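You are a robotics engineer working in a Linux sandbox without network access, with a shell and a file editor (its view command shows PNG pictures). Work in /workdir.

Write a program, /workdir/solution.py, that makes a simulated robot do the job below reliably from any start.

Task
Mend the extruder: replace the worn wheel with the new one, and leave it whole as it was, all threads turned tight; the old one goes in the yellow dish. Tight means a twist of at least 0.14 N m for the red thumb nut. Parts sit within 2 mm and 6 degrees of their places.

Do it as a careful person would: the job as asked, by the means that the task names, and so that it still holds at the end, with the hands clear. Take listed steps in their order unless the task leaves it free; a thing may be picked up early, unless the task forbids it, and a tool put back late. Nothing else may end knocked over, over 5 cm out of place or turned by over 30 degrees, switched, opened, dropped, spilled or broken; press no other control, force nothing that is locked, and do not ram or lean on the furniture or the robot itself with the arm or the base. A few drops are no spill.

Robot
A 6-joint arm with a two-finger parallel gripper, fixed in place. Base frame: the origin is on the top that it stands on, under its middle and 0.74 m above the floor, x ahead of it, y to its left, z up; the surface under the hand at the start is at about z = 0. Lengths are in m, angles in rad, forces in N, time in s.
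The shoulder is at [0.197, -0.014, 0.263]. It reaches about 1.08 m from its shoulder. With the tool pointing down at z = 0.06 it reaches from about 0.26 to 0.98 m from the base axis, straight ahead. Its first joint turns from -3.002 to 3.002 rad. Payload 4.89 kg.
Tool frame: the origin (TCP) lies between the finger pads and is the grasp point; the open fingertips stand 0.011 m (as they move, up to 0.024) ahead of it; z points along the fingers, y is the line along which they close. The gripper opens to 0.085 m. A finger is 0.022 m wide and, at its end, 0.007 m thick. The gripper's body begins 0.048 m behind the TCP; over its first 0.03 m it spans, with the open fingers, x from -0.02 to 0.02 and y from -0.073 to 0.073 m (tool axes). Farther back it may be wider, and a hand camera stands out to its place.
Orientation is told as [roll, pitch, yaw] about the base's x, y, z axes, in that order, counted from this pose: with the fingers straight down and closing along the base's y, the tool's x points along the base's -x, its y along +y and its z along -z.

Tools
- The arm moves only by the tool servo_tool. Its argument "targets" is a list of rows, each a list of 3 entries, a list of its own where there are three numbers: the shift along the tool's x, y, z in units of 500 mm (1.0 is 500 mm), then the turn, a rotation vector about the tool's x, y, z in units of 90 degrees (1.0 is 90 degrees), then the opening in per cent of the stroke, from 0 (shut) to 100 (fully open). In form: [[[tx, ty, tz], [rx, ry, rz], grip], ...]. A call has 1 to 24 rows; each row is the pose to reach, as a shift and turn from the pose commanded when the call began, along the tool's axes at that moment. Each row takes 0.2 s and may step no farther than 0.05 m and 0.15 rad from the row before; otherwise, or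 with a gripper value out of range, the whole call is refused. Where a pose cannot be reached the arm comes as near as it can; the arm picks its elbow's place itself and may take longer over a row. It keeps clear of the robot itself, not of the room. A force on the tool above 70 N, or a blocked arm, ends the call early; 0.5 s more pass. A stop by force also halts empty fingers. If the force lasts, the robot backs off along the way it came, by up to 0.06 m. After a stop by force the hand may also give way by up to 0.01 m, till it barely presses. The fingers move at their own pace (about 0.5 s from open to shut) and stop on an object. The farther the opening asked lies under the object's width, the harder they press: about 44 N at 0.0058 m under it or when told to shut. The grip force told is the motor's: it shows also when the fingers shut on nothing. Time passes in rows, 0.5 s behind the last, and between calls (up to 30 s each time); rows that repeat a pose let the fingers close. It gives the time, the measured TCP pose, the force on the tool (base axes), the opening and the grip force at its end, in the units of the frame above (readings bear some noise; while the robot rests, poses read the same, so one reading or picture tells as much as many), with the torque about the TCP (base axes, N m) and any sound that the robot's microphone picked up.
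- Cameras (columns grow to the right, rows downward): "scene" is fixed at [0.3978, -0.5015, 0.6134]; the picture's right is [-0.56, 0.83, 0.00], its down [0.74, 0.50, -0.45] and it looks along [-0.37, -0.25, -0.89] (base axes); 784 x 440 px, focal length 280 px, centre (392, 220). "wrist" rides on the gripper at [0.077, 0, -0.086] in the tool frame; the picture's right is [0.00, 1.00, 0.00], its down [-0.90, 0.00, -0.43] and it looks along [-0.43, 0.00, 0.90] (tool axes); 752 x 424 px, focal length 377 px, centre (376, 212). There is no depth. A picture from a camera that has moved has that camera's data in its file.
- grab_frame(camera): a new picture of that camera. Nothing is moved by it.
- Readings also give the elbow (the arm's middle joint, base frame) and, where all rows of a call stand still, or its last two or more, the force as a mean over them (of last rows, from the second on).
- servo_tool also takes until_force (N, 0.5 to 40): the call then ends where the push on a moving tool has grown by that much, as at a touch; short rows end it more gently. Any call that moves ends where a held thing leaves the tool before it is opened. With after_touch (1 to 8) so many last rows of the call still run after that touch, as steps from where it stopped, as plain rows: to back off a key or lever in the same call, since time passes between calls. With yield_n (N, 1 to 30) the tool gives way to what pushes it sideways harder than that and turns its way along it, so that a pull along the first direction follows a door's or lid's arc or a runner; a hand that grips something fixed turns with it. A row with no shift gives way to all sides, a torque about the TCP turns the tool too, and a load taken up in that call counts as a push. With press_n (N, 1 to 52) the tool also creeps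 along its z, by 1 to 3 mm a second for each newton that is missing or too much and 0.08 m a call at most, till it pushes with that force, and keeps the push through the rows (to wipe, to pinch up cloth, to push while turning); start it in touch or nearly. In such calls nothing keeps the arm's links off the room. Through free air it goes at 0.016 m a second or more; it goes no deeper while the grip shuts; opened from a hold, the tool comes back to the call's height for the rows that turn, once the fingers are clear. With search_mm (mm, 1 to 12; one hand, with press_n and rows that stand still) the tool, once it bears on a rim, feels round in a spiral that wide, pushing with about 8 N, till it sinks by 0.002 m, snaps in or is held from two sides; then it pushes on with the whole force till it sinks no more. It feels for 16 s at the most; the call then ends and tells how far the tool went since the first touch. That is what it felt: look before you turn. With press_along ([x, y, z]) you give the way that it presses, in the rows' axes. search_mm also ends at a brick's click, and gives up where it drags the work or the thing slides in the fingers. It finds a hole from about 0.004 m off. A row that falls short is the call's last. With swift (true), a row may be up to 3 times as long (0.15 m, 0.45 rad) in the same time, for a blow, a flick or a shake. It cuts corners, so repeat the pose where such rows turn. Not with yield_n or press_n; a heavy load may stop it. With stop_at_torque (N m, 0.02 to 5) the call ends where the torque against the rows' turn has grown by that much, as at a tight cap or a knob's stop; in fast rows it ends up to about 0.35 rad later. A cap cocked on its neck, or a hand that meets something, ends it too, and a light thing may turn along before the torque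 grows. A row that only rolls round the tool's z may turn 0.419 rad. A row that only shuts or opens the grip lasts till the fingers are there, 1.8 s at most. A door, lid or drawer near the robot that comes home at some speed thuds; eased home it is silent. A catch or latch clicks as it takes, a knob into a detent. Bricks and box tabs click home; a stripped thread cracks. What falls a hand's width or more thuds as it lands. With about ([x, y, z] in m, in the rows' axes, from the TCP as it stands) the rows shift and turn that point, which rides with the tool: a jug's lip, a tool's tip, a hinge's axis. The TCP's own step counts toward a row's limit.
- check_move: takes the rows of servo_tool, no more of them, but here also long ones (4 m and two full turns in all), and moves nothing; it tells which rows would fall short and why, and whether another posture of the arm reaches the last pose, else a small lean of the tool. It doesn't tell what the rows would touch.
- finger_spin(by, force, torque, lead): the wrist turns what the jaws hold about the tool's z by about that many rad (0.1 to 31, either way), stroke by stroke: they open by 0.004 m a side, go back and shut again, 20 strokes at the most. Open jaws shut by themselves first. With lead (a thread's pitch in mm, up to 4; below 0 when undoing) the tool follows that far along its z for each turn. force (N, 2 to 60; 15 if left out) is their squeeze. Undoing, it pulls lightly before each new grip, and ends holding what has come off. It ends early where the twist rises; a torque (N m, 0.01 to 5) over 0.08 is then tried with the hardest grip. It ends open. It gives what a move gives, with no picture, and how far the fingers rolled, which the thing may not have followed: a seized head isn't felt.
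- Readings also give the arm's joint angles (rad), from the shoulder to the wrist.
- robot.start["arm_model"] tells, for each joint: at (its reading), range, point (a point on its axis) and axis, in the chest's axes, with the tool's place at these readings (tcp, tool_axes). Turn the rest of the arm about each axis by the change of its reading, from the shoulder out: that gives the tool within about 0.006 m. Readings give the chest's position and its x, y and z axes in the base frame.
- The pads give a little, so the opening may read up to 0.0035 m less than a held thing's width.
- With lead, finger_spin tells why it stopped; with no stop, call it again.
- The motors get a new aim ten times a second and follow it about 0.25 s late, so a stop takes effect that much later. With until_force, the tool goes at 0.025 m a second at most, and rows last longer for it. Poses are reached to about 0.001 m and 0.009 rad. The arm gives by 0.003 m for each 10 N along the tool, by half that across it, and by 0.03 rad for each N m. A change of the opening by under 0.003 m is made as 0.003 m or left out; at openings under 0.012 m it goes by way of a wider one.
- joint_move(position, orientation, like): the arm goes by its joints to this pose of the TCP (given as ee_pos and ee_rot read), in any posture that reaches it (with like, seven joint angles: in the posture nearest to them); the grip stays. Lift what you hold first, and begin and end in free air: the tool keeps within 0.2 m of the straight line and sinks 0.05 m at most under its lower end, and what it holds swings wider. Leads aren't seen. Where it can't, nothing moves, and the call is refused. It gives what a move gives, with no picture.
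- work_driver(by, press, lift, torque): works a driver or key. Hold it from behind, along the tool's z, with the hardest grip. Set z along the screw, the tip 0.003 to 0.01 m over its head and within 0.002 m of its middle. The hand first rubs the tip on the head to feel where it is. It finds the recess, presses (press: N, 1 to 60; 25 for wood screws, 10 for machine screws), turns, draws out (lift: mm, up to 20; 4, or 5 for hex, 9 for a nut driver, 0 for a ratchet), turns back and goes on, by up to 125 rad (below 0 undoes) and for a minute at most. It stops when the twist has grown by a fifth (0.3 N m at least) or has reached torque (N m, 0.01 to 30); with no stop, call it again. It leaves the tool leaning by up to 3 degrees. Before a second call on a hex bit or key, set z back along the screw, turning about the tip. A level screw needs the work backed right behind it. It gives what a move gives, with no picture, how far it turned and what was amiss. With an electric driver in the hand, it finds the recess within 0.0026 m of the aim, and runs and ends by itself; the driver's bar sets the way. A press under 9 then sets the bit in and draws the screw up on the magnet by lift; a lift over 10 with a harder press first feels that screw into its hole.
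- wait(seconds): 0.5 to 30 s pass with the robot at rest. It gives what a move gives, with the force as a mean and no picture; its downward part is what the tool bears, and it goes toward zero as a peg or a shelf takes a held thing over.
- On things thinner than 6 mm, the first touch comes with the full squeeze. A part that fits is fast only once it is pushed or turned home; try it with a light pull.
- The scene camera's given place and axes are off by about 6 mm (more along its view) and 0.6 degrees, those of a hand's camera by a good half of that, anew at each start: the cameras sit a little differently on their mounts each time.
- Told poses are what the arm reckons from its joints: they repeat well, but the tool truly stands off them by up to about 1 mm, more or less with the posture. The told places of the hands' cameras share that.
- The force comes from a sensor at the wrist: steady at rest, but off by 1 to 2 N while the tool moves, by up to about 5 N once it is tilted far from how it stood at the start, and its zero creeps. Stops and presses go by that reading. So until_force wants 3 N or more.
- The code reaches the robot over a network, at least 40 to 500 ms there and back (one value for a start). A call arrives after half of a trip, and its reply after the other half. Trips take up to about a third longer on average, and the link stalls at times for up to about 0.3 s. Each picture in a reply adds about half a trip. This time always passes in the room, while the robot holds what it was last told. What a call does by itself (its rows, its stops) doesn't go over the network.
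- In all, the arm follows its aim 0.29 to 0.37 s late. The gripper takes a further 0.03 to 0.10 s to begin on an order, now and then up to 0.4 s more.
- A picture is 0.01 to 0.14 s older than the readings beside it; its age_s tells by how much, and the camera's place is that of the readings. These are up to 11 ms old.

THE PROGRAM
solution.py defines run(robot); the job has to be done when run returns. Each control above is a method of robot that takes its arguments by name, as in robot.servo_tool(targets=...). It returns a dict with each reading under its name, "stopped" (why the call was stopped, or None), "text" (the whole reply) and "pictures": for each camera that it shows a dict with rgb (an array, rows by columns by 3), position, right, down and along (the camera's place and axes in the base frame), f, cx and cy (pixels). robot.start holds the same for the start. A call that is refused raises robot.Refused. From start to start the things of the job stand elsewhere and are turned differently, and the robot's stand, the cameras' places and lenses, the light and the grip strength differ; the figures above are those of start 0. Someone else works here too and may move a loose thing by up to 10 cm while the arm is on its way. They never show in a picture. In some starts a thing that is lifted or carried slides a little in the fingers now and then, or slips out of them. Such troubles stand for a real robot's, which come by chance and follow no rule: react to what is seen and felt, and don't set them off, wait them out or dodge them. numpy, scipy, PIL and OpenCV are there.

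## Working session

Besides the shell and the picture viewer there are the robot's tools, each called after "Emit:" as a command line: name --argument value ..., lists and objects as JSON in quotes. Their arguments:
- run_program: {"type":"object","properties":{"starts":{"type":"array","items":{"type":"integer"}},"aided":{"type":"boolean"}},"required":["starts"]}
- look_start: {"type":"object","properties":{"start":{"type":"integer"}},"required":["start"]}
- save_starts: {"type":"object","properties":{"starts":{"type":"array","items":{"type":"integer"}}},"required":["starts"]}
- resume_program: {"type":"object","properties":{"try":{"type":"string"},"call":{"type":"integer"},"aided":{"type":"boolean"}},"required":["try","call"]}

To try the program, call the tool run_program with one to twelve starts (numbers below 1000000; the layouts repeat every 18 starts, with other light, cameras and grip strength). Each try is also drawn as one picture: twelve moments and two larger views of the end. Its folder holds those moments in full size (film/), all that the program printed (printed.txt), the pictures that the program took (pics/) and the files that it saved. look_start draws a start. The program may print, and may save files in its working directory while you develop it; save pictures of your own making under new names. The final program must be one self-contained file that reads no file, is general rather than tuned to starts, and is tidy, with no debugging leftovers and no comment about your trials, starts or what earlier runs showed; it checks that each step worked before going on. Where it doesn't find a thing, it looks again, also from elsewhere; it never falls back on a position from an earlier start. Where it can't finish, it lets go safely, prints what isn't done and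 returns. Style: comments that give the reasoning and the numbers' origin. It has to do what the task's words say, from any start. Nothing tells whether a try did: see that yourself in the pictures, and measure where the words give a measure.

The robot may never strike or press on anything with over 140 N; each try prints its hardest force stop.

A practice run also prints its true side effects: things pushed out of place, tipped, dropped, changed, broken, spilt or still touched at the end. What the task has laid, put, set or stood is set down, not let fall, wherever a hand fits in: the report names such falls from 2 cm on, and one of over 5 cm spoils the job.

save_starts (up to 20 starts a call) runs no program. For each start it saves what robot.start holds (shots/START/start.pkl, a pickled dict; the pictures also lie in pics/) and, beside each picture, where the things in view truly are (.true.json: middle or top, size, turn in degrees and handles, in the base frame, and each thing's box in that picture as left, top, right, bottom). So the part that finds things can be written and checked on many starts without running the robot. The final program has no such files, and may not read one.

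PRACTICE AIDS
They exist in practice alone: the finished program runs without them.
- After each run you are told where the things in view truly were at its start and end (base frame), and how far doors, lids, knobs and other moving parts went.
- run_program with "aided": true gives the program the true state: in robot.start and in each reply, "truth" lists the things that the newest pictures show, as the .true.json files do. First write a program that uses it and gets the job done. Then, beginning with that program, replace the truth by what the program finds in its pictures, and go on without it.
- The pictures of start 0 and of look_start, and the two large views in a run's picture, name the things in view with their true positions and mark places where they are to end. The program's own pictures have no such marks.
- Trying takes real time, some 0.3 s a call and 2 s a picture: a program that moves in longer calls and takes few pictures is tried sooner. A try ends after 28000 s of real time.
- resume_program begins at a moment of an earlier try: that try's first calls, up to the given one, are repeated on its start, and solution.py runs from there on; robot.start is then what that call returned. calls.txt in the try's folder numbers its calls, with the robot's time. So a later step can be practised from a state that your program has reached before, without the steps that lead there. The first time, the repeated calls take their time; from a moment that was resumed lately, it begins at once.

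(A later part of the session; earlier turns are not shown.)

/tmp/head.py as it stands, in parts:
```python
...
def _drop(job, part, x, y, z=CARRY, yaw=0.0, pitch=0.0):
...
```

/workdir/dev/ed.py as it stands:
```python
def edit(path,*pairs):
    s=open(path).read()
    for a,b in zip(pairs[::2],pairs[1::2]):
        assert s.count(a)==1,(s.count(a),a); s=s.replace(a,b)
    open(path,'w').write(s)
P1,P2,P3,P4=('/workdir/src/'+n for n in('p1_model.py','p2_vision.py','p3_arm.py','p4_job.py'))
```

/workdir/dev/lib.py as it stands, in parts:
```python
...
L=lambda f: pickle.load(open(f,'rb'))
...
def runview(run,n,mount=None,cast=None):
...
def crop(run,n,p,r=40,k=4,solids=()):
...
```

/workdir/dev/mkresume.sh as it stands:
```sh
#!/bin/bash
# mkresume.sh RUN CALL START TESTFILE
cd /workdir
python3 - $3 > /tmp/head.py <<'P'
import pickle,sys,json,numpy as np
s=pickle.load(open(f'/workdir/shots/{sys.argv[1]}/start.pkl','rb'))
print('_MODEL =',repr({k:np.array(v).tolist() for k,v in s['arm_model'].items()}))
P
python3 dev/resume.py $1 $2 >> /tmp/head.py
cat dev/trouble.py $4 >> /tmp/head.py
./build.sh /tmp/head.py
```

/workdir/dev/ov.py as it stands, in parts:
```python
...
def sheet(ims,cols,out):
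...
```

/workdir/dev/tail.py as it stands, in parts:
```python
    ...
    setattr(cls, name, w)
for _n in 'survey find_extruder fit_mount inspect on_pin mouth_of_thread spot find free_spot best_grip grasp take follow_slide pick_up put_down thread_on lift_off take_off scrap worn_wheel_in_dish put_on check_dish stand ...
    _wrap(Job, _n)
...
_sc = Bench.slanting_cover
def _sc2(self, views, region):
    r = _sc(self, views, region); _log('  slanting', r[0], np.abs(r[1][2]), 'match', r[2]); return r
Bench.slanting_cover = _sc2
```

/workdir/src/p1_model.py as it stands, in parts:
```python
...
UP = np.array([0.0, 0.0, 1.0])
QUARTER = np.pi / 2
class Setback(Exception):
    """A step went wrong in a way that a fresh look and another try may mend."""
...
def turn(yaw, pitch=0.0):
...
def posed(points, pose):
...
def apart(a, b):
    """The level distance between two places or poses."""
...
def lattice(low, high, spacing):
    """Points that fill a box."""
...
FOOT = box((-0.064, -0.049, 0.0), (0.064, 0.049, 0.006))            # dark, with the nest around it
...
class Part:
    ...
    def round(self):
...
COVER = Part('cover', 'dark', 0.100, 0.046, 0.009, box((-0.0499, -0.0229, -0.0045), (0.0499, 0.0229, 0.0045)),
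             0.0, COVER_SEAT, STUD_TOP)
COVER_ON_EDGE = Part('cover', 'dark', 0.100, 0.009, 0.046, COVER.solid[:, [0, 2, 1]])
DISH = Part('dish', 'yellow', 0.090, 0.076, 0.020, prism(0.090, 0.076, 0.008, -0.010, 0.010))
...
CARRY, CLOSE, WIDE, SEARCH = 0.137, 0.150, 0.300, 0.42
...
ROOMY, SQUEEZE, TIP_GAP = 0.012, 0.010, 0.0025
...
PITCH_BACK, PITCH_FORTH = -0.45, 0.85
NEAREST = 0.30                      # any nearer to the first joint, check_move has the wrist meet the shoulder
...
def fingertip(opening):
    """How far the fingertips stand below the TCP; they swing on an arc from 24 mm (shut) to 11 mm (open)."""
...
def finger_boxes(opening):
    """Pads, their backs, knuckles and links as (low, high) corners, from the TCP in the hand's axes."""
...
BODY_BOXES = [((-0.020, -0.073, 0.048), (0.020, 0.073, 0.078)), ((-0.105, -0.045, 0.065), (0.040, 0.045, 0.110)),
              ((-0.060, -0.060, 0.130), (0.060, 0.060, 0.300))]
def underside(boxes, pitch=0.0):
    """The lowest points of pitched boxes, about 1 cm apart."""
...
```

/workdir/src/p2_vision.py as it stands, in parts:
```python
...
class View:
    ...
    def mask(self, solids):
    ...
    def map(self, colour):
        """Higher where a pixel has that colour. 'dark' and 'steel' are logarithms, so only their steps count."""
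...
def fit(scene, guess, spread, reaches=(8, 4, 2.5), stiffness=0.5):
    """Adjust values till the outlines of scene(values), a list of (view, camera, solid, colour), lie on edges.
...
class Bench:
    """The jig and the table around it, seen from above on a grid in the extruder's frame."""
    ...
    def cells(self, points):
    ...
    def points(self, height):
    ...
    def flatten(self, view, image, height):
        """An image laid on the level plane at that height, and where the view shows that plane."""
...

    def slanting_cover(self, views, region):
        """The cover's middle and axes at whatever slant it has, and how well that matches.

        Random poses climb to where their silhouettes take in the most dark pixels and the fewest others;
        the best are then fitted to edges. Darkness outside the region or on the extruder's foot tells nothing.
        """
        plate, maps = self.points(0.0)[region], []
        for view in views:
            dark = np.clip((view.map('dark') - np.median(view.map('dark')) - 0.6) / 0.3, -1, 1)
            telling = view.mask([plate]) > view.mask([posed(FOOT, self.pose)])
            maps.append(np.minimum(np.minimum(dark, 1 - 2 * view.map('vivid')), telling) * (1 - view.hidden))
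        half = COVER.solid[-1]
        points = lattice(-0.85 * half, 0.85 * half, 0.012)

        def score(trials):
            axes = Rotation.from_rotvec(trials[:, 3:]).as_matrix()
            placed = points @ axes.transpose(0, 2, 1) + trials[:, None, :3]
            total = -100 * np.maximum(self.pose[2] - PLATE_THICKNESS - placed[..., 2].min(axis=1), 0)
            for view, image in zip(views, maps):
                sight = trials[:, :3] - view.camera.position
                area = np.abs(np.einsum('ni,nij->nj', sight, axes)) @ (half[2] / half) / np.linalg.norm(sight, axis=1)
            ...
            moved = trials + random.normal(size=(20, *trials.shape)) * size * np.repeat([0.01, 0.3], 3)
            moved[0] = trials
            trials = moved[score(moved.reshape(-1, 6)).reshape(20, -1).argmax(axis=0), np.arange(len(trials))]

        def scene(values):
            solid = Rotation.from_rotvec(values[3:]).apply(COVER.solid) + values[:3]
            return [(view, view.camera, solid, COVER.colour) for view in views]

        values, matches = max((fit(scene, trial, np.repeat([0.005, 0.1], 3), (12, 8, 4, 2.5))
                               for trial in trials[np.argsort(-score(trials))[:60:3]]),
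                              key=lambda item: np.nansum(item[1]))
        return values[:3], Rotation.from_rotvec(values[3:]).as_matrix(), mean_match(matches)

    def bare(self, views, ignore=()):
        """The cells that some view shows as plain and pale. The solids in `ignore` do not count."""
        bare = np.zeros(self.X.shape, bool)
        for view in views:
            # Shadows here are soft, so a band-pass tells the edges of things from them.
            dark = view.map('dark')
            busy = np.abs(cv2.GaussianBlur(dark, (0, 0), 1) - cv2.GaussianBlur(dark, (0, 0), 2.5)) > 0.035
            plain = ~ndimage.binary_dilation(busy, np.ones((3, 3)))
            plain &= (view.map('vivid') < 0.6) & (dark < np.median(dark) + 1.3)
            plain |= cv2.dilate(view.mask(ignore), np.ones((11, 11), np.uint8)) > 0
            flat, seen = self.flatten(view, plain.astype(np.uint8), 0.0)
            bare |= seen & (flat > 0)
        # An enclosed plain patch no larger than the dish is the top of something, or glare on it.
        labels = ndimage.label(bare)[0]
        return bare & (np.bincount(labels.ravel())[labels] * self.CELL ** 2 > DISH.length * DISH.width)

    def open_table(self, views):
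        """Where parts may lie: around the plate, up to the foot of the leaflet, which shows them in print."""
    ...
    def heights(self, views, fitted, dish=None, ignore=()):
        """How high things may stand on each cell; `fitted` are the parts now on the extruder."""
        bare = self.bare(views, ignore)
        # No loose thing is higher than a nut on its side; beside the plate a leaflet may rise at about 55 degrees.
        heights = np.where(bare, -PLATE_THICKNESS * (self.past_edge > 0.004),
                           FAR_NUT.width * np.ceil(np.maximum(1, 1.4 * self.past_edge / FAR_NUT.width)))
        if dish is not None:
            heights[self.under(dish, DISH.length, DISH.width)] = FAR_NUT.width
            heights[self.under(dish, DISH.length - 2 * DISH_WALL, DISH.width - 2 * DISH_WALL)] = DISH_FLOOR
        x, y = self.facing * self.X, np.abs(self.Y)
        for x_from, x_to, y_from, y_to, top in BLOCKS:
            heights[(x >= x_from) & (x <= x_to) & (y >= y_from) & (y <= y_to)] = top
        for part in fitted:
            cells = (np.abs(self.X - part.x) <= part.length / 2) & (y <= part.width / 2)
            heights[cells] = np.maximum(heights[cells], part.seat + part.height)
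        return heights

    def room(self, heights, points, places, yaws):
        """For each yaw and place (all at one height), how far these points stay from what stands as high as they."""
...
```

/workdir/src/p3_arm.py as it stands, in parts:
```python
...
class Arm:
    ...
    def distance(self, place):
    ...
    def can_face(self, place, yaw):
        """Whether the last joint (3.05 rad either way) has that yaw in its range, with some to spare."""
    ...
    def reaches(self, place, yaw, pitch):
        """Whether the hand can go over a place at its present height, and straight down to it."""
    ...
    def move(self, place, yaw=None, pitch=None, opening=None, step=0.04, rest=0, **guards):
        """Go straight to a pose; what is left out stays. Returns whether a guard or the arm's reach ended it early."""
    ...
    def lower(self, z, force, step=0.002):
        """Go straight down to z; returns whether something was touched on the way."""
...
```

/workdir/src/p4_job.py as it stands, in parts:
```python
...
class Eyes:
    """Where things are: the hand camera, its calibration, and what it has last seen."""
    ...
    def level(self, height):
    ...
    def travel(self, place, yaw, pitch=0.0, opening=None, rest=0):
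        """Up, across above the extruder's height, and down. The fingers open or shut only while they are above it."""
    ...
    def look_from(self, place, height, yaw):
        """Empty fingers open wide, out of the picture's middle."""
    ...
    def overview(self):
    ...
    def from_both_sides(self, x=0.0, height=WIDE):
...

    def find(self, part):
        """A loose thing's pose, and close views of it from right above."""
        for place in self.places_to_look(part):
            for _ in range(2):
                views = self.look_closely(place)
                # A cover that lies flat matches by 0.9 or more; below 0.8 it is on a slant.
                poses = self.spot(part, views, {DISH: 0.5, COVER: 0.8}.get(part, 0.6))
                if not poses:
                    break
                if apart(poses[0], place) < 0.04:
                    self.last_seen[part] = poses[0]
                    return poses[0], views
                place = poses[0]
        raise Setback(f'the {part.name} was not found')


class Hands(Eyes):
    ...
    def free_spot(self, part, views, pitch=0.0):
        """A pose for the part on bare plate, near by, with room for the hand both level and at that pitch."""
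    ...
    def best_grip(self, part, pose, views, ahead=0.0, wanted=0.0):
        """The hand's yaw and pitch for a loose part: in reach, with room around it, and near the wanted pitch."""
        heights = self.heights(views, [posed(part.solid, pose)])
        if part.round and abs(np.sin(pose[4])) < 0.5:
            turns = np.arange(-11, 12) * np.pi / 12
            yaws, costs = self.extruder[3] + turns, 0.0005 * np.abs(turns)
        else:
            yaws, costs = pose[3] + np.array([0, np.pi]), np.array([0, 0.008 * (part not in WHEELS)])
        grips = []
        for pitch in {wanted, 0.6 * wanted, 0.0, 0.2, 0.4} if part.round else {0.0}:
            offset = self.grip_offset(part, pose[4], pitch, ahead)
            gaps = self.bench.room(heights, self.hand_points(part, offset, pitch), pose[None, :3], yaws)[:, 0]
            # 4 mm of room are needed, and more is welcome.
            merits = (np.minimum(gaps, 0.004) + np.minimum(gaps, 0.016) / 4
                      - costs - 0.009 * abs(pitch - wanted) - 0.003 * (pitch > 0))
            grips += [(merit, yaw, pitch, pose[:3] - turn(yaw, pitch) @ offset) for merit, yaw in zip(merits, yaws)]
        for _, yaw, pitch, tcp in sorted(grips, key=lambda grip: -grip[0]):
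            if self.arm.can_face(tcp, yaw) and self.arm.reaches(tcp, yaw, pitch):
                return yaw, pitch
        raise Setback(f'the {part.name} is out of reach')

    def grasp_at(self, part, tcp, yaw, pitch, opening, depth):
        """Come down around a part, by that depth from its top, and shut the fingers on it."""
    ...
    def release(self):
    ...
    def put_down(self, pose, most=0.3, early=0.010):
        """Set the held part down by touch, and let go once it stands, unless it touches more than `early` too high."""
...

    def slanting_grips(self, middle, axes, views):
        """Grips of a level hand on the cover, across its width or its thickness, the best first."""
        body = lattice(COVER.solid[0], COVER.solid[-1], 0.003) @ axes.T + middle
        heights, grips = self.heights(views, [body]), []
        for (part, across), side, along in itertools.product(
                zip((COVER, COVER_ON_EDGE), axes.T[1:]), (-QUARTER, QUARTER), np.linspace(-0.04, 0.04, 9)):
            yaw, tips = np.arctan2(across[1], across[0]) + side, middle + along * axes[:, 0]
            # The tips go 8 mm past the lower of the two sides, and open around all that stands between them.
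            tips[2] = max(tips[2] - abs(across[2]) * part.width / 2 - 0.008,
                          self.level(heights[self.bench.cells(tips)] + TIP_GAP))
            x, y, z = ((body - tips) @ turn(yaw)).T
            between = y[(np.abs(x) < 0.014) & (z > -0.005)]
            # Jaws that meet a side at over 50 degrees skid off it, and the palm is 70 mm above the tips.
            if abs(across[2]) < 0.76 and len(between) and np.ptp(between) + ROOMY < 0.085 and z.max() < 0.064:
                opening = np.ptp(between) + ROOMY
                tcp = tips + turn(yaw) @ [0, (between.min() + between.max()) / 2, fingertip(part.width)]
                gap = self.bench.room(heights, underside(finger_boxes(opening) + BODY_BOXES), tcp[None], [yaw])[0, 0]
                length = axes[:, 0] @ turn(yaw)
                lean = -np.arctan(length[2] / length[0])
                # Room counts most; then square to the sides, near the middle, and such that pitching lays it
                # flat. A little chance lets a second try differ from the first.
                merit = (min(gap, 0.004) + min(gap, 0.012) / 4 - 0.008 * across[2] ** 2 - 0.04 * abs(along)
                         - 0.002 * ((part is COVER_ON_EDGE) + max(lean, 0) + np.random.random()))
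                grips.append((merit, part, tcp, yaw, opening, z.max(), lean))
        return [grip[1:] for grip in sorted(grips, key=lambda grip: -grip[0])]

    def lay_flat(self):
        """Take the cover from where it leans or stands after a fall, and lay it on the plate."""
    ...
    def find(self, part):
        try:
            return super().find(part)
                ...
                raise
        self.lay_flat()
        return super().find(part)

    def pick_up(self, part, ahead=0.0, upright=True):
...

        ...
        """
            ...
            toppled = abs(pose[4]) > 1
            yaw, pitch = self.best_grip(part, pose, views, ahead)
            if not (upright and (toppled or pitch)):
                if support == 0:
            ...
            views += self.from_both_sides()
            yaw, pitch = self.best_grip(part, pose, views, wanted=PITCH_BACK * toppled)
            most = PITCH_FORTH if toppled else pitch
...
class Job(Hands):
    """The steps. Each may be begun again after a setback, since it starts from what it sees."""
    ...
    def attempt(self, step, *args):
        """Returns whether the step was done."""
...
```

View /workdir/dev/lean50.png

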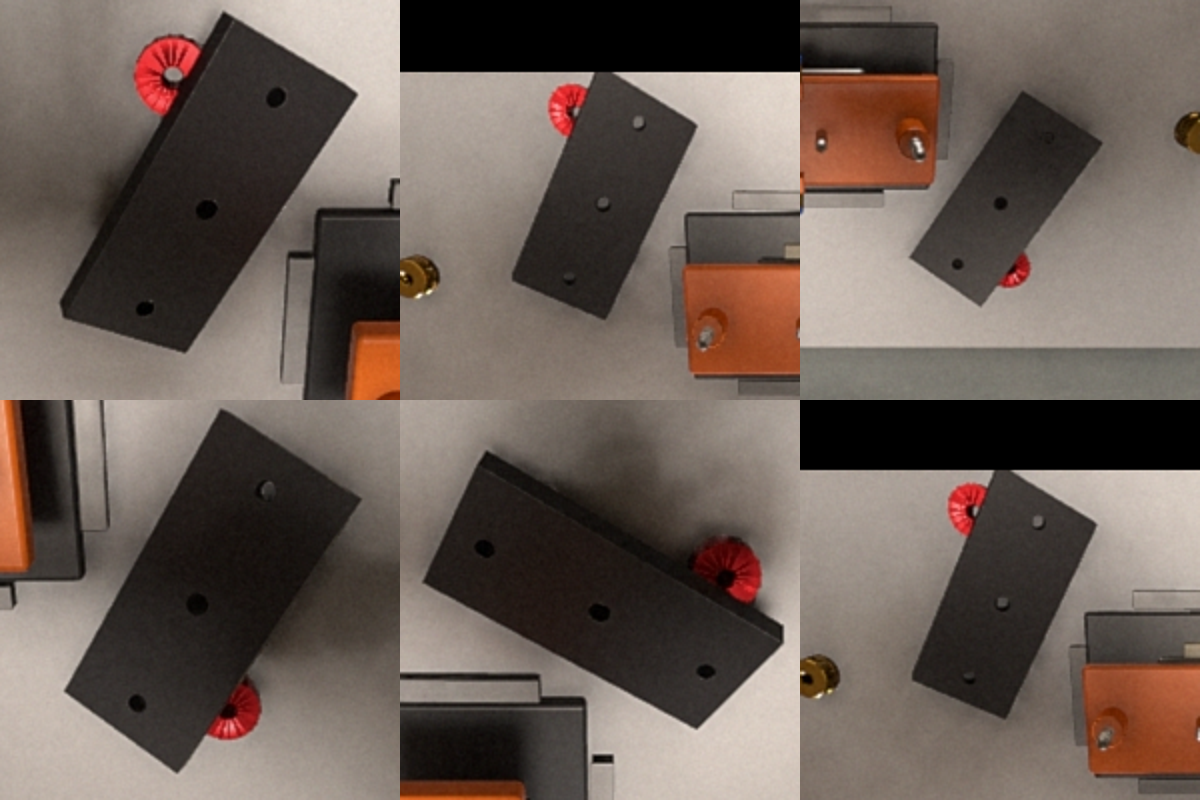

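```bash
cd /workdir && python3 - <<'P'
exec(open('/workdir/dev/ed.py').read())
edit(P2,
'''        """The cells that some view shows as plain and pale. The solids in `ignore` do not count."""
        bare = np.zeros(self.X.shape, bool)
''','''        """The cells that some view shows as plain and pale, and those that only the solids in `ignore` hide."""
        bare, covered, taken = np.zeros((3,) + self.X.shape, bool)
''',
'''            plain |= cv2.dilate(view.mask(ignore), np.ones((11, 11), np.uint8)) > 0
            flat, seen = self.flatten(view, plain.astype(np.uint8), 0.0)
            bare |= seen & (flat > 0)
''','''            ignored = cv2.dilate(view.mask(ignore), np.ones((11, 11), np.uint8))
            flat, seen = self.flatten(view, np.dstack([plain, ignored]), 0.0)
            bare |= seen & (flat[..., 0] > flat[..., 1])
            covered |= seen & (flat[..., 1] > 0)
            taken |= seen & ~flat.any(axis=2)
        bare |= covered & ~taken
''')
P
python3 - <<'P'
exec(open('/workdir/dev/lib.py').read())
ax0=np.array([0.0602,0,0]); ims=[]
for run,ns in (('031_start9',(239,242,244)),('030_start9',(74,77,79)),('029_start9',(48,51,53)),('028_start50',(49,52,54))):
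    vs=[runview(run,n) for n in ns]; ex=vs[0].st['extruder']
    b=Bench(ex,1); region=(b.past_edge<0)&(apart(b.points(0.).T,ax0).T>0.3)
    t=time.time(); mid,ax,m=b.slanting_cover(vs,region); print(ns,mid,np.abs(ax[2]),m,time.time()-t)
    j=Job.__new__(Job); j.extruder=ex; j.bench=b; j.fitted=set(); j.last_seen={DISH:vs[0].st['last_seen']['dish']}
    body = lattice(COVER.solid[0], COVER.solid[-1], 0.003) @ ax.T + mid
    h=j.heights(vs,[body]); im=np.dstack([np.clip((h+0.01)/0.06,0,1)*255]*3).astype(np.uint8)
    im[b.cells(body)+(2,)]=200
    gs=j.slanting_grips(mid,ax,vs)
    for g in gs[:3]:
        gap=b.room(h,underside(finger_boxes(g[3])+BODY_BOXES),g[1][None],[g[2]])[0,0]
        print(g[0].width,np.round(g[1],4),np.round(g[2:],3),gap)
    g=gs[0]; pts=underside(finger_boxes(g[3])[:4])@turn(g[2]).T+g[1]; im[b.cells(pts)]=(255,0,0)
    ims.append(cv2.resize(im[140:300,100:240],None,fx=3,fy=3,interpolation=cv2.INTER_NEAREST))
Image.fromarray(np.hstack(ims)).save('/workdir/dev/lean50.png')
P
```

```text
(239, 242, 244) [0.42682146 0.13602113 0.02121689] [0.00898264 0.36788096 0.92982951] 0.9924907346600308 2.514552354812622
0.046 [0.4166 0.1747 0.0336] [-4.452  0.058  0.022 -0.009] -0.0028284271247461905
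0.046 [0.4166 0.1747 0.0336] [-1.31   0.058  0.022  0.009] -0.0028284271247461905
0.046 [0.437  0.0973 0.0336] [-4.452  0.058  0.022 -0.009] -0.006
(74, 77, 79) [0.53394435 0.28934996 0.02500987] [0.00441326 0.56909726 0.82225837] 0.9552117649883288 2.86963152885437
0.046 [0.5187 0.3152 0.0336] [2.109 0.055 0.03  0.004] 0.005656854249492381
0.046 [0.5339 0.2893 0.0336] [-1.033  0.055  0.03  -0.004] -0.002
0.046 [0.5441 0.2721 0.0336] [-1.033  0.055  0.03  -0.004] -0.002
(48, 51, 53) [0.51447898 0.24216256 0.03203591] [0.00244451 0.99997475 0.00667205] 0.9856218855611232 2.298955202102661
0.009 [0.4753 0.234  0.048 ] [3.346 0.021 0.031 0.002] 0.002
0.009 [0.4753 0.234  0.048 ] [ 0.205  0.021  0.031 -0.002] 0.002
0.009 [0.5047 0.2401 0.0481] [ 0.205  0.021  0.031 -0.002] -0.004
(49, 52, 54) [0.57461646 0.16253709 0.05877748] [0.82854891 0.25037076 0.50082051] 0.9301604406130268 2.7840287685394287
0.046 [0.5745 0.1619 0.0665] [-3.341  0.07   0.063 -1.013] 0.006
0.046 [0.5745 0.1619 0.0665] [-0.199  0.07   0.063  1.013] 0.006
0.046 [0.5689 0.1606 0.0748] [-3.341  0.07   0.055 -1.013] 0.002
```

View /workdir/dev/lean50.png

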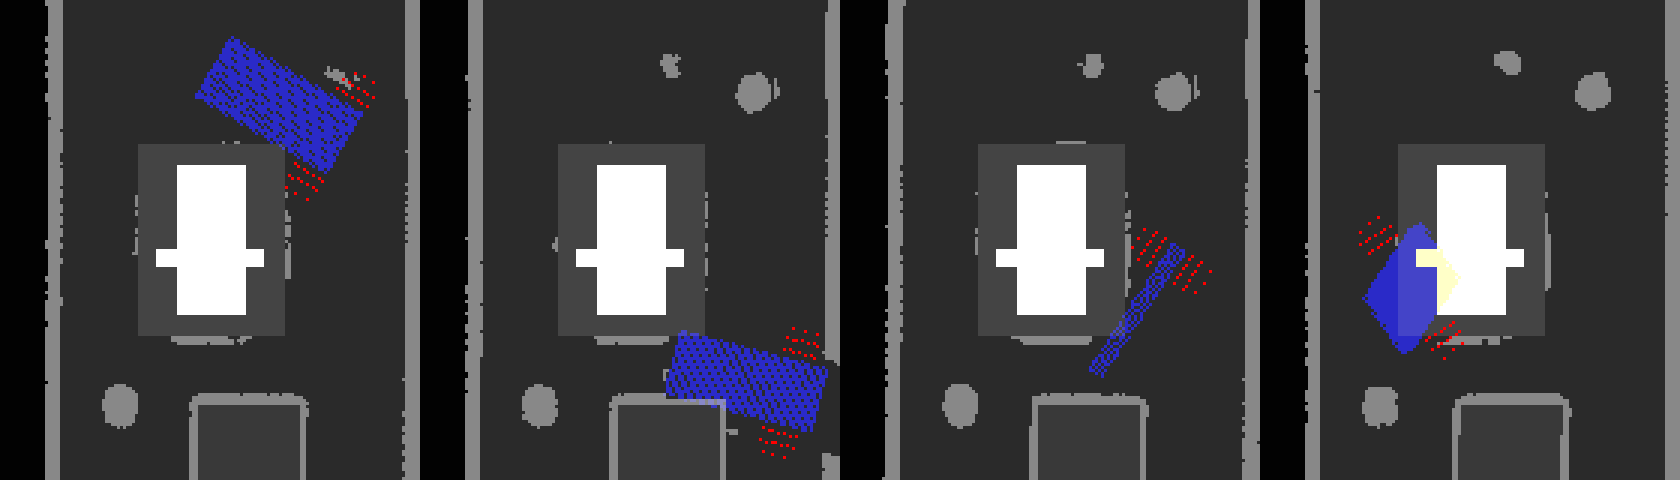

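```bash
cd /workdir && python3 - <<'P'
exec(open('/workdir/dev/ed.py').read())
s=open(P4).read()
a=s.index('    def slanting_grips('); b=s.index('    def find(self, part):\n        try:')
s=s[:a]+'''    def slanting_grips(self, middle, axes, body, heights):
        """The grips with room for a level hand on the cover, across its width or its thickness, the best first."""
        grips = []
        for (part, across), side, along in itertools.product(
                zip((COVER, COVER_ON_EDGE), axes.T[1:]), (-QUARTER, QUARTER), np.linspace(-0.04, 0.04, 9)):
            yaw, tips = np.arctan2(across[1], across[0]) + side, middle + along * axes[:, 0]
            # The tips go 8 mm past the lower of the two sides, and open around all that stands between them.
            tips[2] = max(tips[2] - abs(across[2]) * part.width / 2 - 0.008,
                          self.level(heights[self.bench.cells(tips)] + TIP_GAP))
            x, y, z = ((body - tips) @ turn(yaw)).T
            between = y[(np.abs(x) < 0.014) & (z > -0.005)]
            # Jaws that meet a side at over 50 degrees skid off it, and the palm is 70 mm above the tips.
            if abs(across[2]) > 0.76 or not len(between) or np.ptp(between) + ROOMY > 0.085 or z.max() > 0.064:
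                continue
            opening = np.ptp(between) + ROOMY
            tcp = tips + turn(yaw) @ [0, (between.min() + between.max()) / 2, fingertip(part.width)]
            gap = self.bench.room(heights, underside(finger_boxes(opening) + BODY_BOXES), tcp[None], [yaw])[0, 0]
            length = axes[:, 0] @ turn(yaw)
            lean = -np.arctan(length[2] / length[0])
            # Best is a roomy grip square to the sides and near the middle, from which pitching lays the cover flat.
            merit = (min(gap, 0.012) / 2 - 0.008 * across[2] ** 2 - 0.04 * abs(along)
                     - 0.002 * (part is COVER_ON_EDGE) - 0.002 * max(lean, 0))
            if gap > 0.001 and self.arm.can_face(tcp, yaw):
                grips.append((merit, part, tcp, yaw, opening, z.max(), lean))
        return [grip[1:] for grip in sorted(grips, key=lambda grip: -grip[0])]

    def drag_out(self, middle, axes, body, heights):
        """Press on the cover with shut fingers, and draw it 5 cm toward open plate."""
        bench, hand = self.bench, underside(finger_boxes(0) + BODY_BOXES)
        shifts = np.array([0.05 * turn(angle)[:, 0] for angle in np.arange(12) * np.pi / 6])
        yaws = self.yaws(middle, *np.arange(-3, 4) * np.pi / 6)
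        for_cover = bench.room(np.where(bench.past_edge > 0, 1, heights), (body - middle) * [1, 1, 0],
                               np.r_[middle[:2], self.level(TIP_GAP)] + shifts, [0.0])
        drags = []
        for along in (0, -0.03, 0.03):
            tcp = middle + along * axes[:, 0] + fingertip(0) * UP
            for_hand = np.min([bench.room(heights, hand, tcp + share * shifts, yaws) for share in (0, 0.5, 1)], axis=0)
            merits = 5 * np.minimum(for_hand, 0.006) + for_cover
            k, i = np.unravel_index(merits.argmax(), merits.shape)
            drags.append((merits[k, i], tcp, yaws[k], shifts[i]))
        _, tcp, yaw, shift = max(drags, key=lambda drag: drag[0])
        self.travel(np.r_[tcp[:2], body[:, 2].max() + fingertip(0) + 0.012], yaw, opening=0.0)
        if self.arm.lower(tcp[2] - 0.005, 4):
            self.arm.move(self.arm.aim + shift, step=0.004, press_n=6)
        self.release()

    def lay_out_cover(self):
        """Bring the cover from where it leans, stands or is hemmed in after a fall to lie flat in the open."""
        views = self.from_both_sides() + [self.look_from(self.extruder, WIDE, self.extruder[3])]
        # The robot's own body is dark too, and overhangs the near end of the plate.
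        region = (self.bench.past_edge < 0) & (self.arm.distance(self.bench.points(0.0).T).T > NEAREST)
        middle, axes, match = self.bench.slanting_cover(views, region)
        if match < 0.55:
            raise Setback('the cover was not found')
        self.last_seen[COVER] = np.r_[middle, np.arctan2(axes[1, 0], axes[0, 0]), 0.0]
        body = lattice(COVER.solid[0], COVER.solid[-1], 0.003) @ axes.T + middle
        heights = self.heights(views, [body])
        for part, tcp, yaw, opening, depth, lean in self.slanting_grips(middle, axes, body, heights):
            if self.arm.reaches(tcp, yaw, 0.0):
                spot = self.free_spot(COVER, views, np.clip(-lean, 0, PITCH_FORTH))
                try:
                    self.grasp_at(part, tcp, yaw, 0.0, opening, depth)
                except Setback:
                    self.release()
                    break
                self.held, self.in_hand_match, self.last_seen[COVER] = part, 0.0, spot
                self.in_hand = np.r_[((middle - self.arm.position) @ self.arm.attitude) * [1, 0, 1], 0, lean]
                return self.put_down(spot + [0, 0, (part.height - COVER.height) / 2, 0, 0], PITCH_FORTH, early=np.inf)
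        self.drag_out(middle, axes, body, heights)

'''+s[b:]
open(P4,'w').write(s)
edit(P4,
'''        self.lay_flat()
        return super().find(part)''','''        self.lay_out_cover()
        return super().find(part)''',
'''        """The hand's yaw and pitch for a loose part: in reach, with room around it, and near the wanted pitch."""''',
'''        """The hand's yaw, pitch and room at a loose part: in reach, clear of things, and near the wanted pitch."""''',
'''            grips += [(merit, yaw, pitch, pose[:3] - turn(yaw, pitch) @ offset) for merit, yaw in zip(merits, yaws)]
        for _, yaw, pitch, tcp in sorted(grips, key=lambda grip: -grip[0]):
            if self.arm.can_face(tcp, yaw) and self.arm.reaches(tcp, yaw, pitch):
                return yaw, pitch
''','''            grips += [(merit, gap, yaw, pitch, pose[:3] - turn(yaw, pitch) @ offset)
                      for merit, gap, yaw in zip(merits, gaps, yaws)]
        for _, gap, yaw, pitch, tcp in sorted(grips, key=lambda grip: -grip[0]):
            if self.arm.can_face(tcp, yaw) and self.arm.reaches(tcp, yaw, pitch):
                return yaw, pitch, gap
''',
'''            yaw, pitch = self.best_grip(part, pose, views, ahead)
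''','''            yaw, pitch, room = self.best_grip(part, pose, views, ahead)
            if part is COVER and room < 0.001:
                self.lay_out_cover()
                continue
''',
'''            yaw, pitch = self.best_grip(part, pose, views, wanted''','''            yaw, pitch, _ = self.best_grip(part, pose, views, wanted''')
P
sed -i "s/stand_clear lay_flat slanting_grips/stand_clear lay_out_cover drag_out slanting_grips/" dev/tail.py
grep -n " 242 \|^24[0-6]" runs/031_start9/calls.txt | head -5; grep -n "^37[0-9]" runs/031_start9/calls.txt; cat > dev/f8.py <<'P'
@_test
def run(job):
    print(job.attempt(_repark, job, COVER))
    for x, y, yaw in ((0.02, -0.025, 0.2), (0.04, 0.02, 1.57), (0.0, 0.0, 0.8), (0.075, 0.0, 0.1), (0.0, 0.03, 0), (-0.01, -0.05, 1.4), (0.012, 0.002, 0.02), (0, -0.068, 0.03)):
        _drop(job, COVER, x, y, CARRY, yaw, 0)
        ok = job.attempt(_repark, job, COVER)
        print('drop', x, y, yaw, ok)
        if not ok: break
    job.overview()
TRIES = 3
def _ptl(self, part):
    if part in self.last_seen:
        yield self.last_seen[part]
    yield from [p for p in self.spot(part, self.from_both_sides(0.0), 0.7)[:1]]
Eyes.places_to_look = _ptl
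P
tail -3 runs/031_start9/calls.txt; dev/mkresume.sh 031_start9 242 9 dev/f8.py
```

```text
240:240 910.8 s servo_tool
241:241 911.3 s grab_frame
242:242 917.3 s check_move
243:243 921.2 s servo_tool
244:244 922.5 s servo_tool
370:370 1217.1 s grab_frame
371:371 1222.8 s servo_tool
372:372 1225.2 s servo_tool
373:373 1225.7 s grab_frame
374:374 1230.0 s servo_tool
375:375 1230.4 s grab_frame
376:376 1235.5 s check_move
377:377 1240.2 s servo_tool
378:378 1241.7 s servo_tool
379:379 1243.1 s servo_tool
383 1255.6 s servo_tool
384 1258.8 s servo_tool
385 1259.4 s grab_frame
1530 solution.py
```

Emit:
resume_program --try "031_start9" --call 373 --aided true

```text
start 9: the program ran to its end; ended at 1774 s after 213 calls; force stops 0; side effects: none; picture: runs/032_start9/film.png
truly, at the start (base frame, m): new wheel middle [0.385, 0.045, 0.017], turned 18.0 degrees; extruder cover middle [0.523, 0.17, 0.087], turned 45.0 degrees; red thumb nut middle [0.496, 0.143, 0.098], turned 45.0 degrees; red thumb nut middle [0.55, 0.197, 0.098], turned 45.0 degrees; feed scrap top [0.612, 0.294, 0.013], turned 45.0 degrees; extruder middle [0.523, 0.17, 0.056], turned 45.0 degrees; repair jig plate middle [0.513, 0.18, 0.01], turned 45.0 degrees; yellow dish middle [0.612, 0.294, 0.02], turned 45.0 degrees
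truly, at the end (base frame, m): new wheel middle [0.385, 0.045, 0.017], turned 18.0 degrees; extruder cover middle [0.613, 0.177, 0.014], turned 71.0 degrees; red thumb nut middle [0.662, 0.213, 0.016], turned -70.0 degrees; red thumb nut middle [0.399, 0.126, 0.016], turned 37.0 degrees; worn wheel middle [0.611, 0.293, 0.021], turned 45.0 degrees; feed scrap top [0.612, 0.294, 0.013], turned 45.0 degrees; extruder middle [0.523, 0.169, 0.056], turned 45.0 degrees; repair jig plate middle [0.513, 0.18, 0.01], turned 45.0 degrees; yellow dish middle [0.612, 0.294, 0.02], turned 45.0 degrees; extruder leaflet middle [0.303, 0.361, 0.133], turned 39.0 degrees
Setback: the cover was not found.
True
Setback: the cover was not found.
Setback: the cover was not found.
Setback: the cover was not found.
drop 0.02 -0.025 0.2 False
```

```bash
cd /workdir && dev/lt.sh 032_start9 1 330 cover 150 | grep -v "< spot ()\|check" | head -90
```

```text
LEAFLET (0.303, 0.361, 0.133)
#3 look r cover [0.427, 0.136, 0.021] y105.0 t20
> pick_up cover 0.0000
 fit dark [0.4267 0.1361 0.0179 1.8299] m 0.8525
 fit dark [0.4182 0.1683 0.0178 1.829] m 0.5558
 < spot ([0.4267 0.1361 0.0179 1.8299])
 fit dark [0.4282 0.1357 0.0099 1.8322] m 0.7365
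 fit dark [0.2854 -0.0448 0.0166 2.3528] m 0.5403
 fit dark [0.4273 0.1363 0.0234 1.8305] m 0.9060
 fit dark [0.4194 0.166 0.0236 1.8318] m 0.5631
 < spot ([0.4273 0.1363 0.0234 1.8305])
 fit dark [0.4261 0.1363 0.0151 1.8312] m 0.7156
 > lay_out_cover
 slanting [0.4267 0.136 0.0211] [0.0062 0.3115 0.9502] match 0.9932
 > slanting_grips [0.4267 0.136 0.0211]
 < slanting_grips ()
 > drag_out [0.4267 0.136 0.0211]
 #33 servo {'until_force': 4} t 1313.7 (0.4265, 0.1361, 0.0539) (-0.002, -0.002, -0.255) F (0.9, -0.2, 1.4) w 0.0 STOP touch
 #34 servo {'press_n': 6} t 1317.4 (0.4272, 0.0864, 0.0519) (0.003, 0.002, -0.257) F (0.0, 0.7, 2.5) w 0.0000
 #37 look r cover [0.429, 0.088, 0.022] y104.0 t10
 fit dark [0.4304 0.09 0.0164 1.7742] m 0.6272
 fit dark [0.2852 -0.0448 0.0163 2.3536] m 0.5209
 fit dark [0.4275 0.0885 0.0173 1.8672] m 0.7627
 < spot ([0.4275 0.0885 0.0173 -1.2744])
 <! find Setback('the cover was not found')
<! pick_up Setback('the cover was not found')
> pick_up cover 0.0000
 fit dark [0.4286 0.0893 0.0191 1.8408] m 0.5778
 fit dark [0.4279 0.0888 0.0179 1.8619] m 0.7375
 < spot ([0.4279 0.0888 0.0179 -1.2797])
 fit dark [0.4294 0.089 0.0244 1.8266] m 0.5017
 > lay_out_cover
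 slanting [0.429 0.0881 0.0219] [0.177 0.0226 0.9839] match 0.9968
 > slanting_grips [0.429 0.0881 0.0219]
 < slanting_grips ((cover, [0.429 0.0881 0.0349], 1.814, 0.0581, 0.0223, -0.178), (cover, [0.429 0.0881 0.0349], -1.3276, 0.0581, 0.0223, 0.178), (cov
 < free_spot [0.7199 0.2979 0.0141 0.7923]
 > grasp_at cover [0.429 0.0881 0.0349] 1.814 0.0 0.0581 0.0223
 #74 servo {'until_force': 5} t 1416.8 (0.4292, 0.088, 0.0348) (-0.002, -0.002, 1.813) F (-0.3, 0.2, 0.7) w 0.0585
 > put_down [0.7199 0.2979 0.0141 0.7923] 0.8500
 #79 look r cover [0.721, 0.298, 0.043] y46.0 t1
 < follow_slide True
 in_hand [0.0012 -0.0002 -0.0126 0.0 -0.1681] 0.9869
 #81 servo {'until_force': 4} t 1432.8 (0.7204, 0.2985, 0.0331) (0.0, 0.171, 0.79) F (-0.2, -0.5, 1.4) w 0.046 STOP touch
 #85 look r cover [0.719, 0.297, 0.014] y45.0 t0
 fit dark [0.7192 0.2971 0.0139 0.7905] m 0.9968
 < spot ([0.7192 0.2971 0.0139 0.7905])
 < best_grip (0.7905, 0.0, 0.01)
 > grasp cover [0.7192 0.2971 0.0141 0.7905] 0.7905 0.0 0.0000
 > grasp_at cover [0.7192 0.2971 0.0336] 0.7905 0.0 0.058 0.0090
 #92 servo {'until_force': 5} t 1454.5 (0.7194, 0.2973, 0.0339) (-0.005, -0.003, 0.792) F (0.1, -0.2, 0.3) w 0.0581
 #94 look r cover [0.72, 0.296, 0.014] y45.0 t0
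 in_hand [-0.0002 -0.0002 -0.0199 0.0] 0.9918
#97 look r cover [0.523, 0.169, 0.289] y135.0 t0
< free_spot [0.7198 0.3121 0.0141 2.3631]
> put_down [0.7198 0.3121 0.0141 2.3631]
 #100 look r cover [0.72, 0.312, 0.043] y135.0 t0
 < follow_slide True
 in_hand [-0.0002 -0.0002 -0.0199 0.0] 0.9918
 #102 servo {'until_force': 4} t 1477.1 (0.7188, 0.3124, 0.0339) (0.0, -0.003, 2.361) F (0.1, 0.1, 0.7) w 0.046 STOP touch
> TROUBLE drop cover 0.02 -0.025 0.1370
> pick_up cover
 #106 look r cover [0.72, 0.312, 0.014] y135.0 t0
 fit dark [0.7195 0.3121 0.014 2.3611] m 0.9722
 fit dark [0.6774 0.1434 0.0137 3.928] m 0.8226
 < spot ([0.7195 0.3121 0.014 2.3611], [0.6774 0.1434 0.0137 3.928])
 < best_grip (2.3611, 0.0, 0.014)
 > grasp cover [0.7195 0.3121 0.0141 2.3611] 2.3611 0.0 0.0000
 > grasp_at cover [0.7195 0.3121 0.0336] 2.3611 0.0 0.058 0.0090
 #113 servo {'until_force': 5} t 1499.2 (0.7199, 0.312, 0.0334) (0.002, -0.003, 2.365) F (0.4, -0.5, 0.4) w 0.0585
 in_hand [0.0007 -0.0004 -0.0195 0.0] 0.9925
> empty_hand cover
> pick_up cover 0.0000
 #120 look r cover [0.58, 0.129, 0.018] y70.0 t7
 fit dark [0.5798 0.1297 0.0177 1.2177] m 0.6966
 fit dark [0.5796 0.1294 0.0173 1.2147] m 0.8410
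 < spot ([0.5796 0.1294 0.0173 1.2147])
 fit dark [0.5796 0.13 0.018 1.2148] m 0.6890
 fit dark [0.5018 0.3707 0.0135 0.784] m 0.5287
 > lay_out_cover
 slanting [0.5795 0.1295 0.0187] [0.0487 0.159 0.9861] match 0.8825
 > slanting_grips [0.5795 0.1295 0.0187]
 < slanting_grips ()
 > drag_out [0.5795 0.1295 0.0187]
 #142 servo {'until_force': 4} t 1577.3 (0.5802, 0.1292, 0.0482) (0.002, 0.002, -0.256) F (-0.2, -0.2, 0.7) w 0.0 STOP touch
 #143 servo {'press_n': 6} t 1581.0 (0.6054, 0.1719, 0.0492) (-0.002, -0.003, -0.257) F (-0.5, -3.6, 6.6) w 0.0000
 #146 look r cover [0.604, 0.172, 0.018] y72.0 t12
 fit dark [0.5002 0.3712 0.0119 0.7836] m 0.5440
 fit dark [0.6043 0.1724 0.0151 1.2441] m 0.7786
 < spot ([0.6043 0.1724 0.0151 -1.8975])
```

```bash
cd /workdir && dev/lt.sh 032_start9 330 600 cover 150 | grep -v "< spot ()\|check\|fit dark" | head -40; python3 - <<'P'
exec(open('/workdir/dev/lib.py').read())
S=L('/workdir/runs/032_start9/state.pk'); ks=sorted(S); print(ks[-22:])
ax0=np.array([0.0602,0,0]); ims=[]
ims=[crop('032_start9',n,[0.613,0.177,0.014],r=100,k=2) for n in ks[-8:-2]]
Image.fromarray(np.vstack([np.hstack(ims[:3]),np.hstack(ims[3:6])])).save('/workdir/dev/lean50.png')
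P
```

```text
 #158 look r cover [0.604, 0.172, 0.018] y72.0 t12
 <! find Setback('the cover was not found')
<! pick_up Setback('the cover was not found')
> pick_up cover 0.0000
 < spot ([0.6041 0.1724 0.0151 -1.8982])
 > lay_out_cover
 slanting [0.604 0.1723 0.0183] [0.0177 0.2369 0.9714] match 0.9578
 > slanting_grips [0.604 0.1723 0.0183]
 < slanting_grips ()
 > drag_out [0.604 0.1723 0.0183]
 #185 servo {'until_force': 4} t 1706.1 (0.5941, 0.1439, 0.0481) (-0.005, 0.0, -0.778) F (-0.1, 0.2, 0.9) w 0.0 STOP touch
 #186 servo {'press_n': 6} t 1709.8 (0.6373, 0.1691, 0.0424) (-0.007, 0.002, -0.777) F (-2.4, -0.8, 6.6) w 0.0000
 #189 look r cover [0.613, 0.177, 0.014] y71.0 t0
 < spot ([0.6133 0.1771 0.0134 -1.9096])
 < best_grip (-1.9096, 0.0, -0.02)
 > lay_out_cover
 slanting [0.5906 0.1606 0.0457] [0.9955 0.0903 0.0303] match 0.4358
 <! lay_out_cover Setback('the cover was not found')
<! pick_up Setback('the cover was not found')
> pick_up cover 0.0000
 < spot ([0.6134 0.177 0.0137 -1.9099])
 < best_grip (-1.9099, 0.0, -0.02)
 > lay_out_cover
 slanting [0.5908 0.1607 0.0457] [0.9957 0.0879 0.0283] match 0.4387
 <! lay_out_cover Setback('the cover was not found')
<! pick_up Setback('the cover was not found')
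[156, 158, 160, 162, 165, 168, 171, 174, 177, 180, 182, 189, 191, 194, 197, 199, 201, 203, 206, 209, 211, 213]
```

View /workdir/dev/lean50.png

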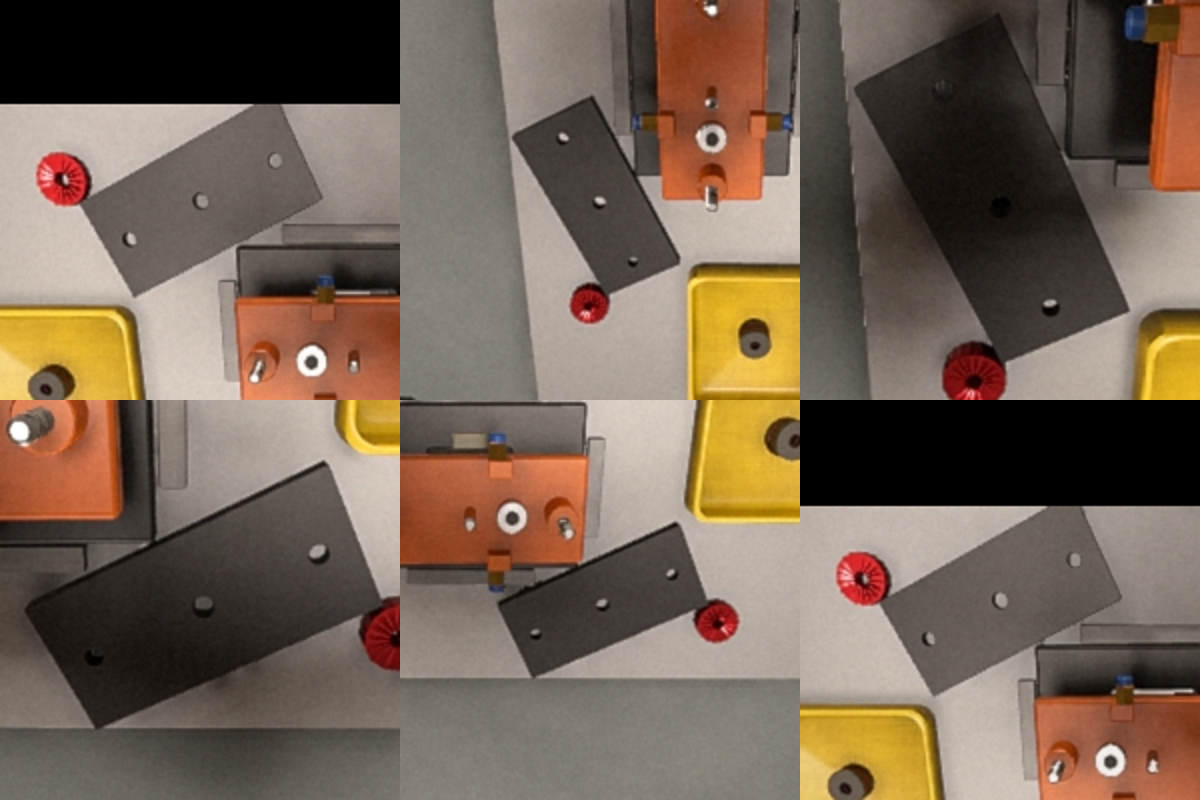

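```bash
cd /workdir && python3 - <<'P'
exec(open('/workdir/dev/ed.py').read())
edit(P2,
'''    def slanting_cover(self, views, region):''','''    def slanting_cover(self, views, region, flat_poses):''',
'''        the best are then fitted to edges. Darkness outside the region or on the extruder's foot tells nothing.
''','''        the best of them and the flat poses given are then fitted to edges. Darkness outside the region or
        on the extruder's foot tells nothing.
''',
'''            dark = np.clip((view.map('dark') - np.median(view.map('dark')) - 0.6) / 0.3, -1, 1)
            telling = view.mask([plate]) > view.mask([posed(FOOT, self.pose)])
''','''            telling = view.mask([plate]) > view.mask([posed(FOOT, self.pose)])
            # Even under glare the cover is darker than the plate by 0.5.
            dark = np.clip((view.map('dark') - np.median(view.map('dark')[telling])) / 0.4 - 1, -1, 1)
''',
'''        values, matches = max((fit(scene, trial, np.repeat([0.005, 0.1], 3), (12, 8, 4, 2.5))
                               for trial in trials[np.argsort(-score(trials))[:60:3]]),
''','''        guesses = [*trials[np.argsort(-score(trials))[:60:3]], *(np.r_[pose[:3], pose[3] * UP] for pose in flat_poses)]
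        values, matches = max((fit(scene, guess, np.repeat([0.005, 0.1], 3), (12, 8, 4, 2.5)) for guess in guesses),
''',
'''        bare = self.bare(views, ignore)
''','''        bare = self.bare(views, ignore)
        # The plate's edge shows as a line, which is thinner than any part.
        bare |= ~ndimage.binary_opening(~bare, np.ones((8, 8))) & (np.abs(self.past_edge) < 0.012)
''')
edit(P4,
'''self.bench.slanting_cover(views, region)''','''self.bench.slanting_cover(views, region, self.spot(COVER, views, 0.4))''',
'''        for_cover = bench.room(np.where(bench.past_edge > 0, 1, heights), (body - middle) * [1, 1, 0],
                               np.r_[middle[:2], self.level(TIP_GAP)] + shifts, [0.0])
''','''        ends = np.r_[middle[:2], self.level(TIP_GAP)] + shifts
        for_cover = (bench.room(heights, (body - middle) * [1, 1, 0], ends, [0.0])
                     - np.maximum(bench.past_edge[bench.cells(ends)], 0))
''')
P
sed -i 's/def _sc2(self, views, region):/def _sc2(self, views, *a):/; s/r = _sc(self, views, region);/r = _sc(self, views, *a);/' dev/tail.py
cat > dev/sl_test.py <<'P'
exec(open('/workdir/dev/lib.py').read())
ax0=np.array([0.0602,0,0]); ims=[]
class A:
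    def can_face(s,*a): return True
cases=eval(sys.argv[1])
for run,ns in cases:
    vs=[runview(run,n) for n in ns]; ex=vs[0].st['extruder']
    b=Bench(ex,1); region=(b.past_edge<0)&(apart(b.points(0.).T,ax0).T>0.3)
    j=Job.__new__(Job); j.extruder=ex; j.bench=b; j.fitted=set(); j.last_seen={DISH:vs[0].st['last_seen']['dish']}; j.arm=A(); j.open_table=b.open_table(vs)
    for seeds in ([],j.spot(COVER,vs,0.4)):
        mid,ax,m=b.slanting_cover(vs,region,seeds); print(ns,len(seeds),np.round(mid,4),np.round(np.abs(ax[2]),2),round(m,2))
    body = lattice(COVER.solid[0], COVER.solid[-1], 0.003) @ ax.T + mid
    h=j.heights(vs,[body]); im=np.dstack([np.clip((h+0.01)/0.06,0,1)*255]*3).astype(np.uint8)
    im[b.cells(body)+(2,)]=200
    gs=j.slanting_grips(mid,ax,body,h)
    for g in gs[:1]:
        gap=b.room(h,underside(finger_boxes(g[3])+BODY_BOXES),g[1][None],[g[2]])[0,0]
        print('  ',len(gs),g[0].width,np.round(g[1],4),np.round(g[2:],3),gap)
        pts=underside(finger_boxes(g[3])[:4])@turn(g[2]).T+g[1]; im[b.cells(pts)]=(255,0,0)
    ims.append(cv2.resize(im[140:300,90:250],None,fx=2,fy=2,interpolation=cv2.INTER_NEAREST))
sheet(ims,4,'/workdir/dev/lean50.png')
P
grep -h -B12 "slanting \[" runs/032_start9/log.txt | grep -o "#[0-9]* look" | tr '\n' ' '; python3 dev/sl_test.py "(('032_start9',(206,209,211)),('032_start9',(177,180,182)),('031_start9',(239,242,244)),('030_start9',(74,77,79)),('029_start9',(48,51,53)),('028_start50',(49,52,54)))"
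```

```text
#25 look #28 look #30 look #64 look #67 look #69 look #134 look #137 look #139 look #177 look #180 look #182 look #194 look #197 look #199 look #206 look #209 look #211 look (206, 209, 211) 0 [0.6132 0.1765 0.014 ] [0.01 0.02 1.  ] 0.97
(206, 209, 211) 1 [0.6132 0.1765 0.014 ] [0.01 0.02 1.  ] 0.97
(177, 180, 182) 0 [0.604  0.1723 0.0183] [0.01 0.24 0.97] 0.95
(177, 180, 182) 2 [0.604  0.1723 0.0183] [0.01 0.24 0.97] 0.95
(239, 242, 244) 0 [0.4268 0.136  0.0213] [0.01 0.37 0.93] 0.99
(239, 242, 244) 4 [0.4268 0.136  0.0213] [0.01 0.37 0.93] 0.99
(74, 77, 79) 0 [0.534  0.2893 0.025 ] [0.01 0.57 0.82] 0.96
(74, 77, 79) 3 [0.534  0.2893 0.025 ] [0.01 0.57 0.82] 0.96
   2 0.046 [0.5136 0.3238 0.0336] [2.109 0.055 0.03  0.005] 0.015231546211727818
(48, 51, 53) 0 [0.5145 0.2422 0.032 ] [0.   1.   0.01] 0.99
(48, 51, 53) 1 [0.5145 0.2422 0.032 ] [0.   1.   0.01] 0.99
   2 0.009 [0.4753 0.234  0.048 ] [ 0.205  0.021  0.031 -0.002] 0.002
(49, 52, 54) 0 [0.5746 0.1625 0.0588] [0.83 0.25 0.5 ] 0.93
(49, 52, 54) 2 [0.5746 0.1625 0.0588] [0.83 0.25 0.5 ] 0.93
   4 0.046 [0.5745 0.1619 0.0665] [-3.34   0.07   0.063 -1.012] 0.006
```

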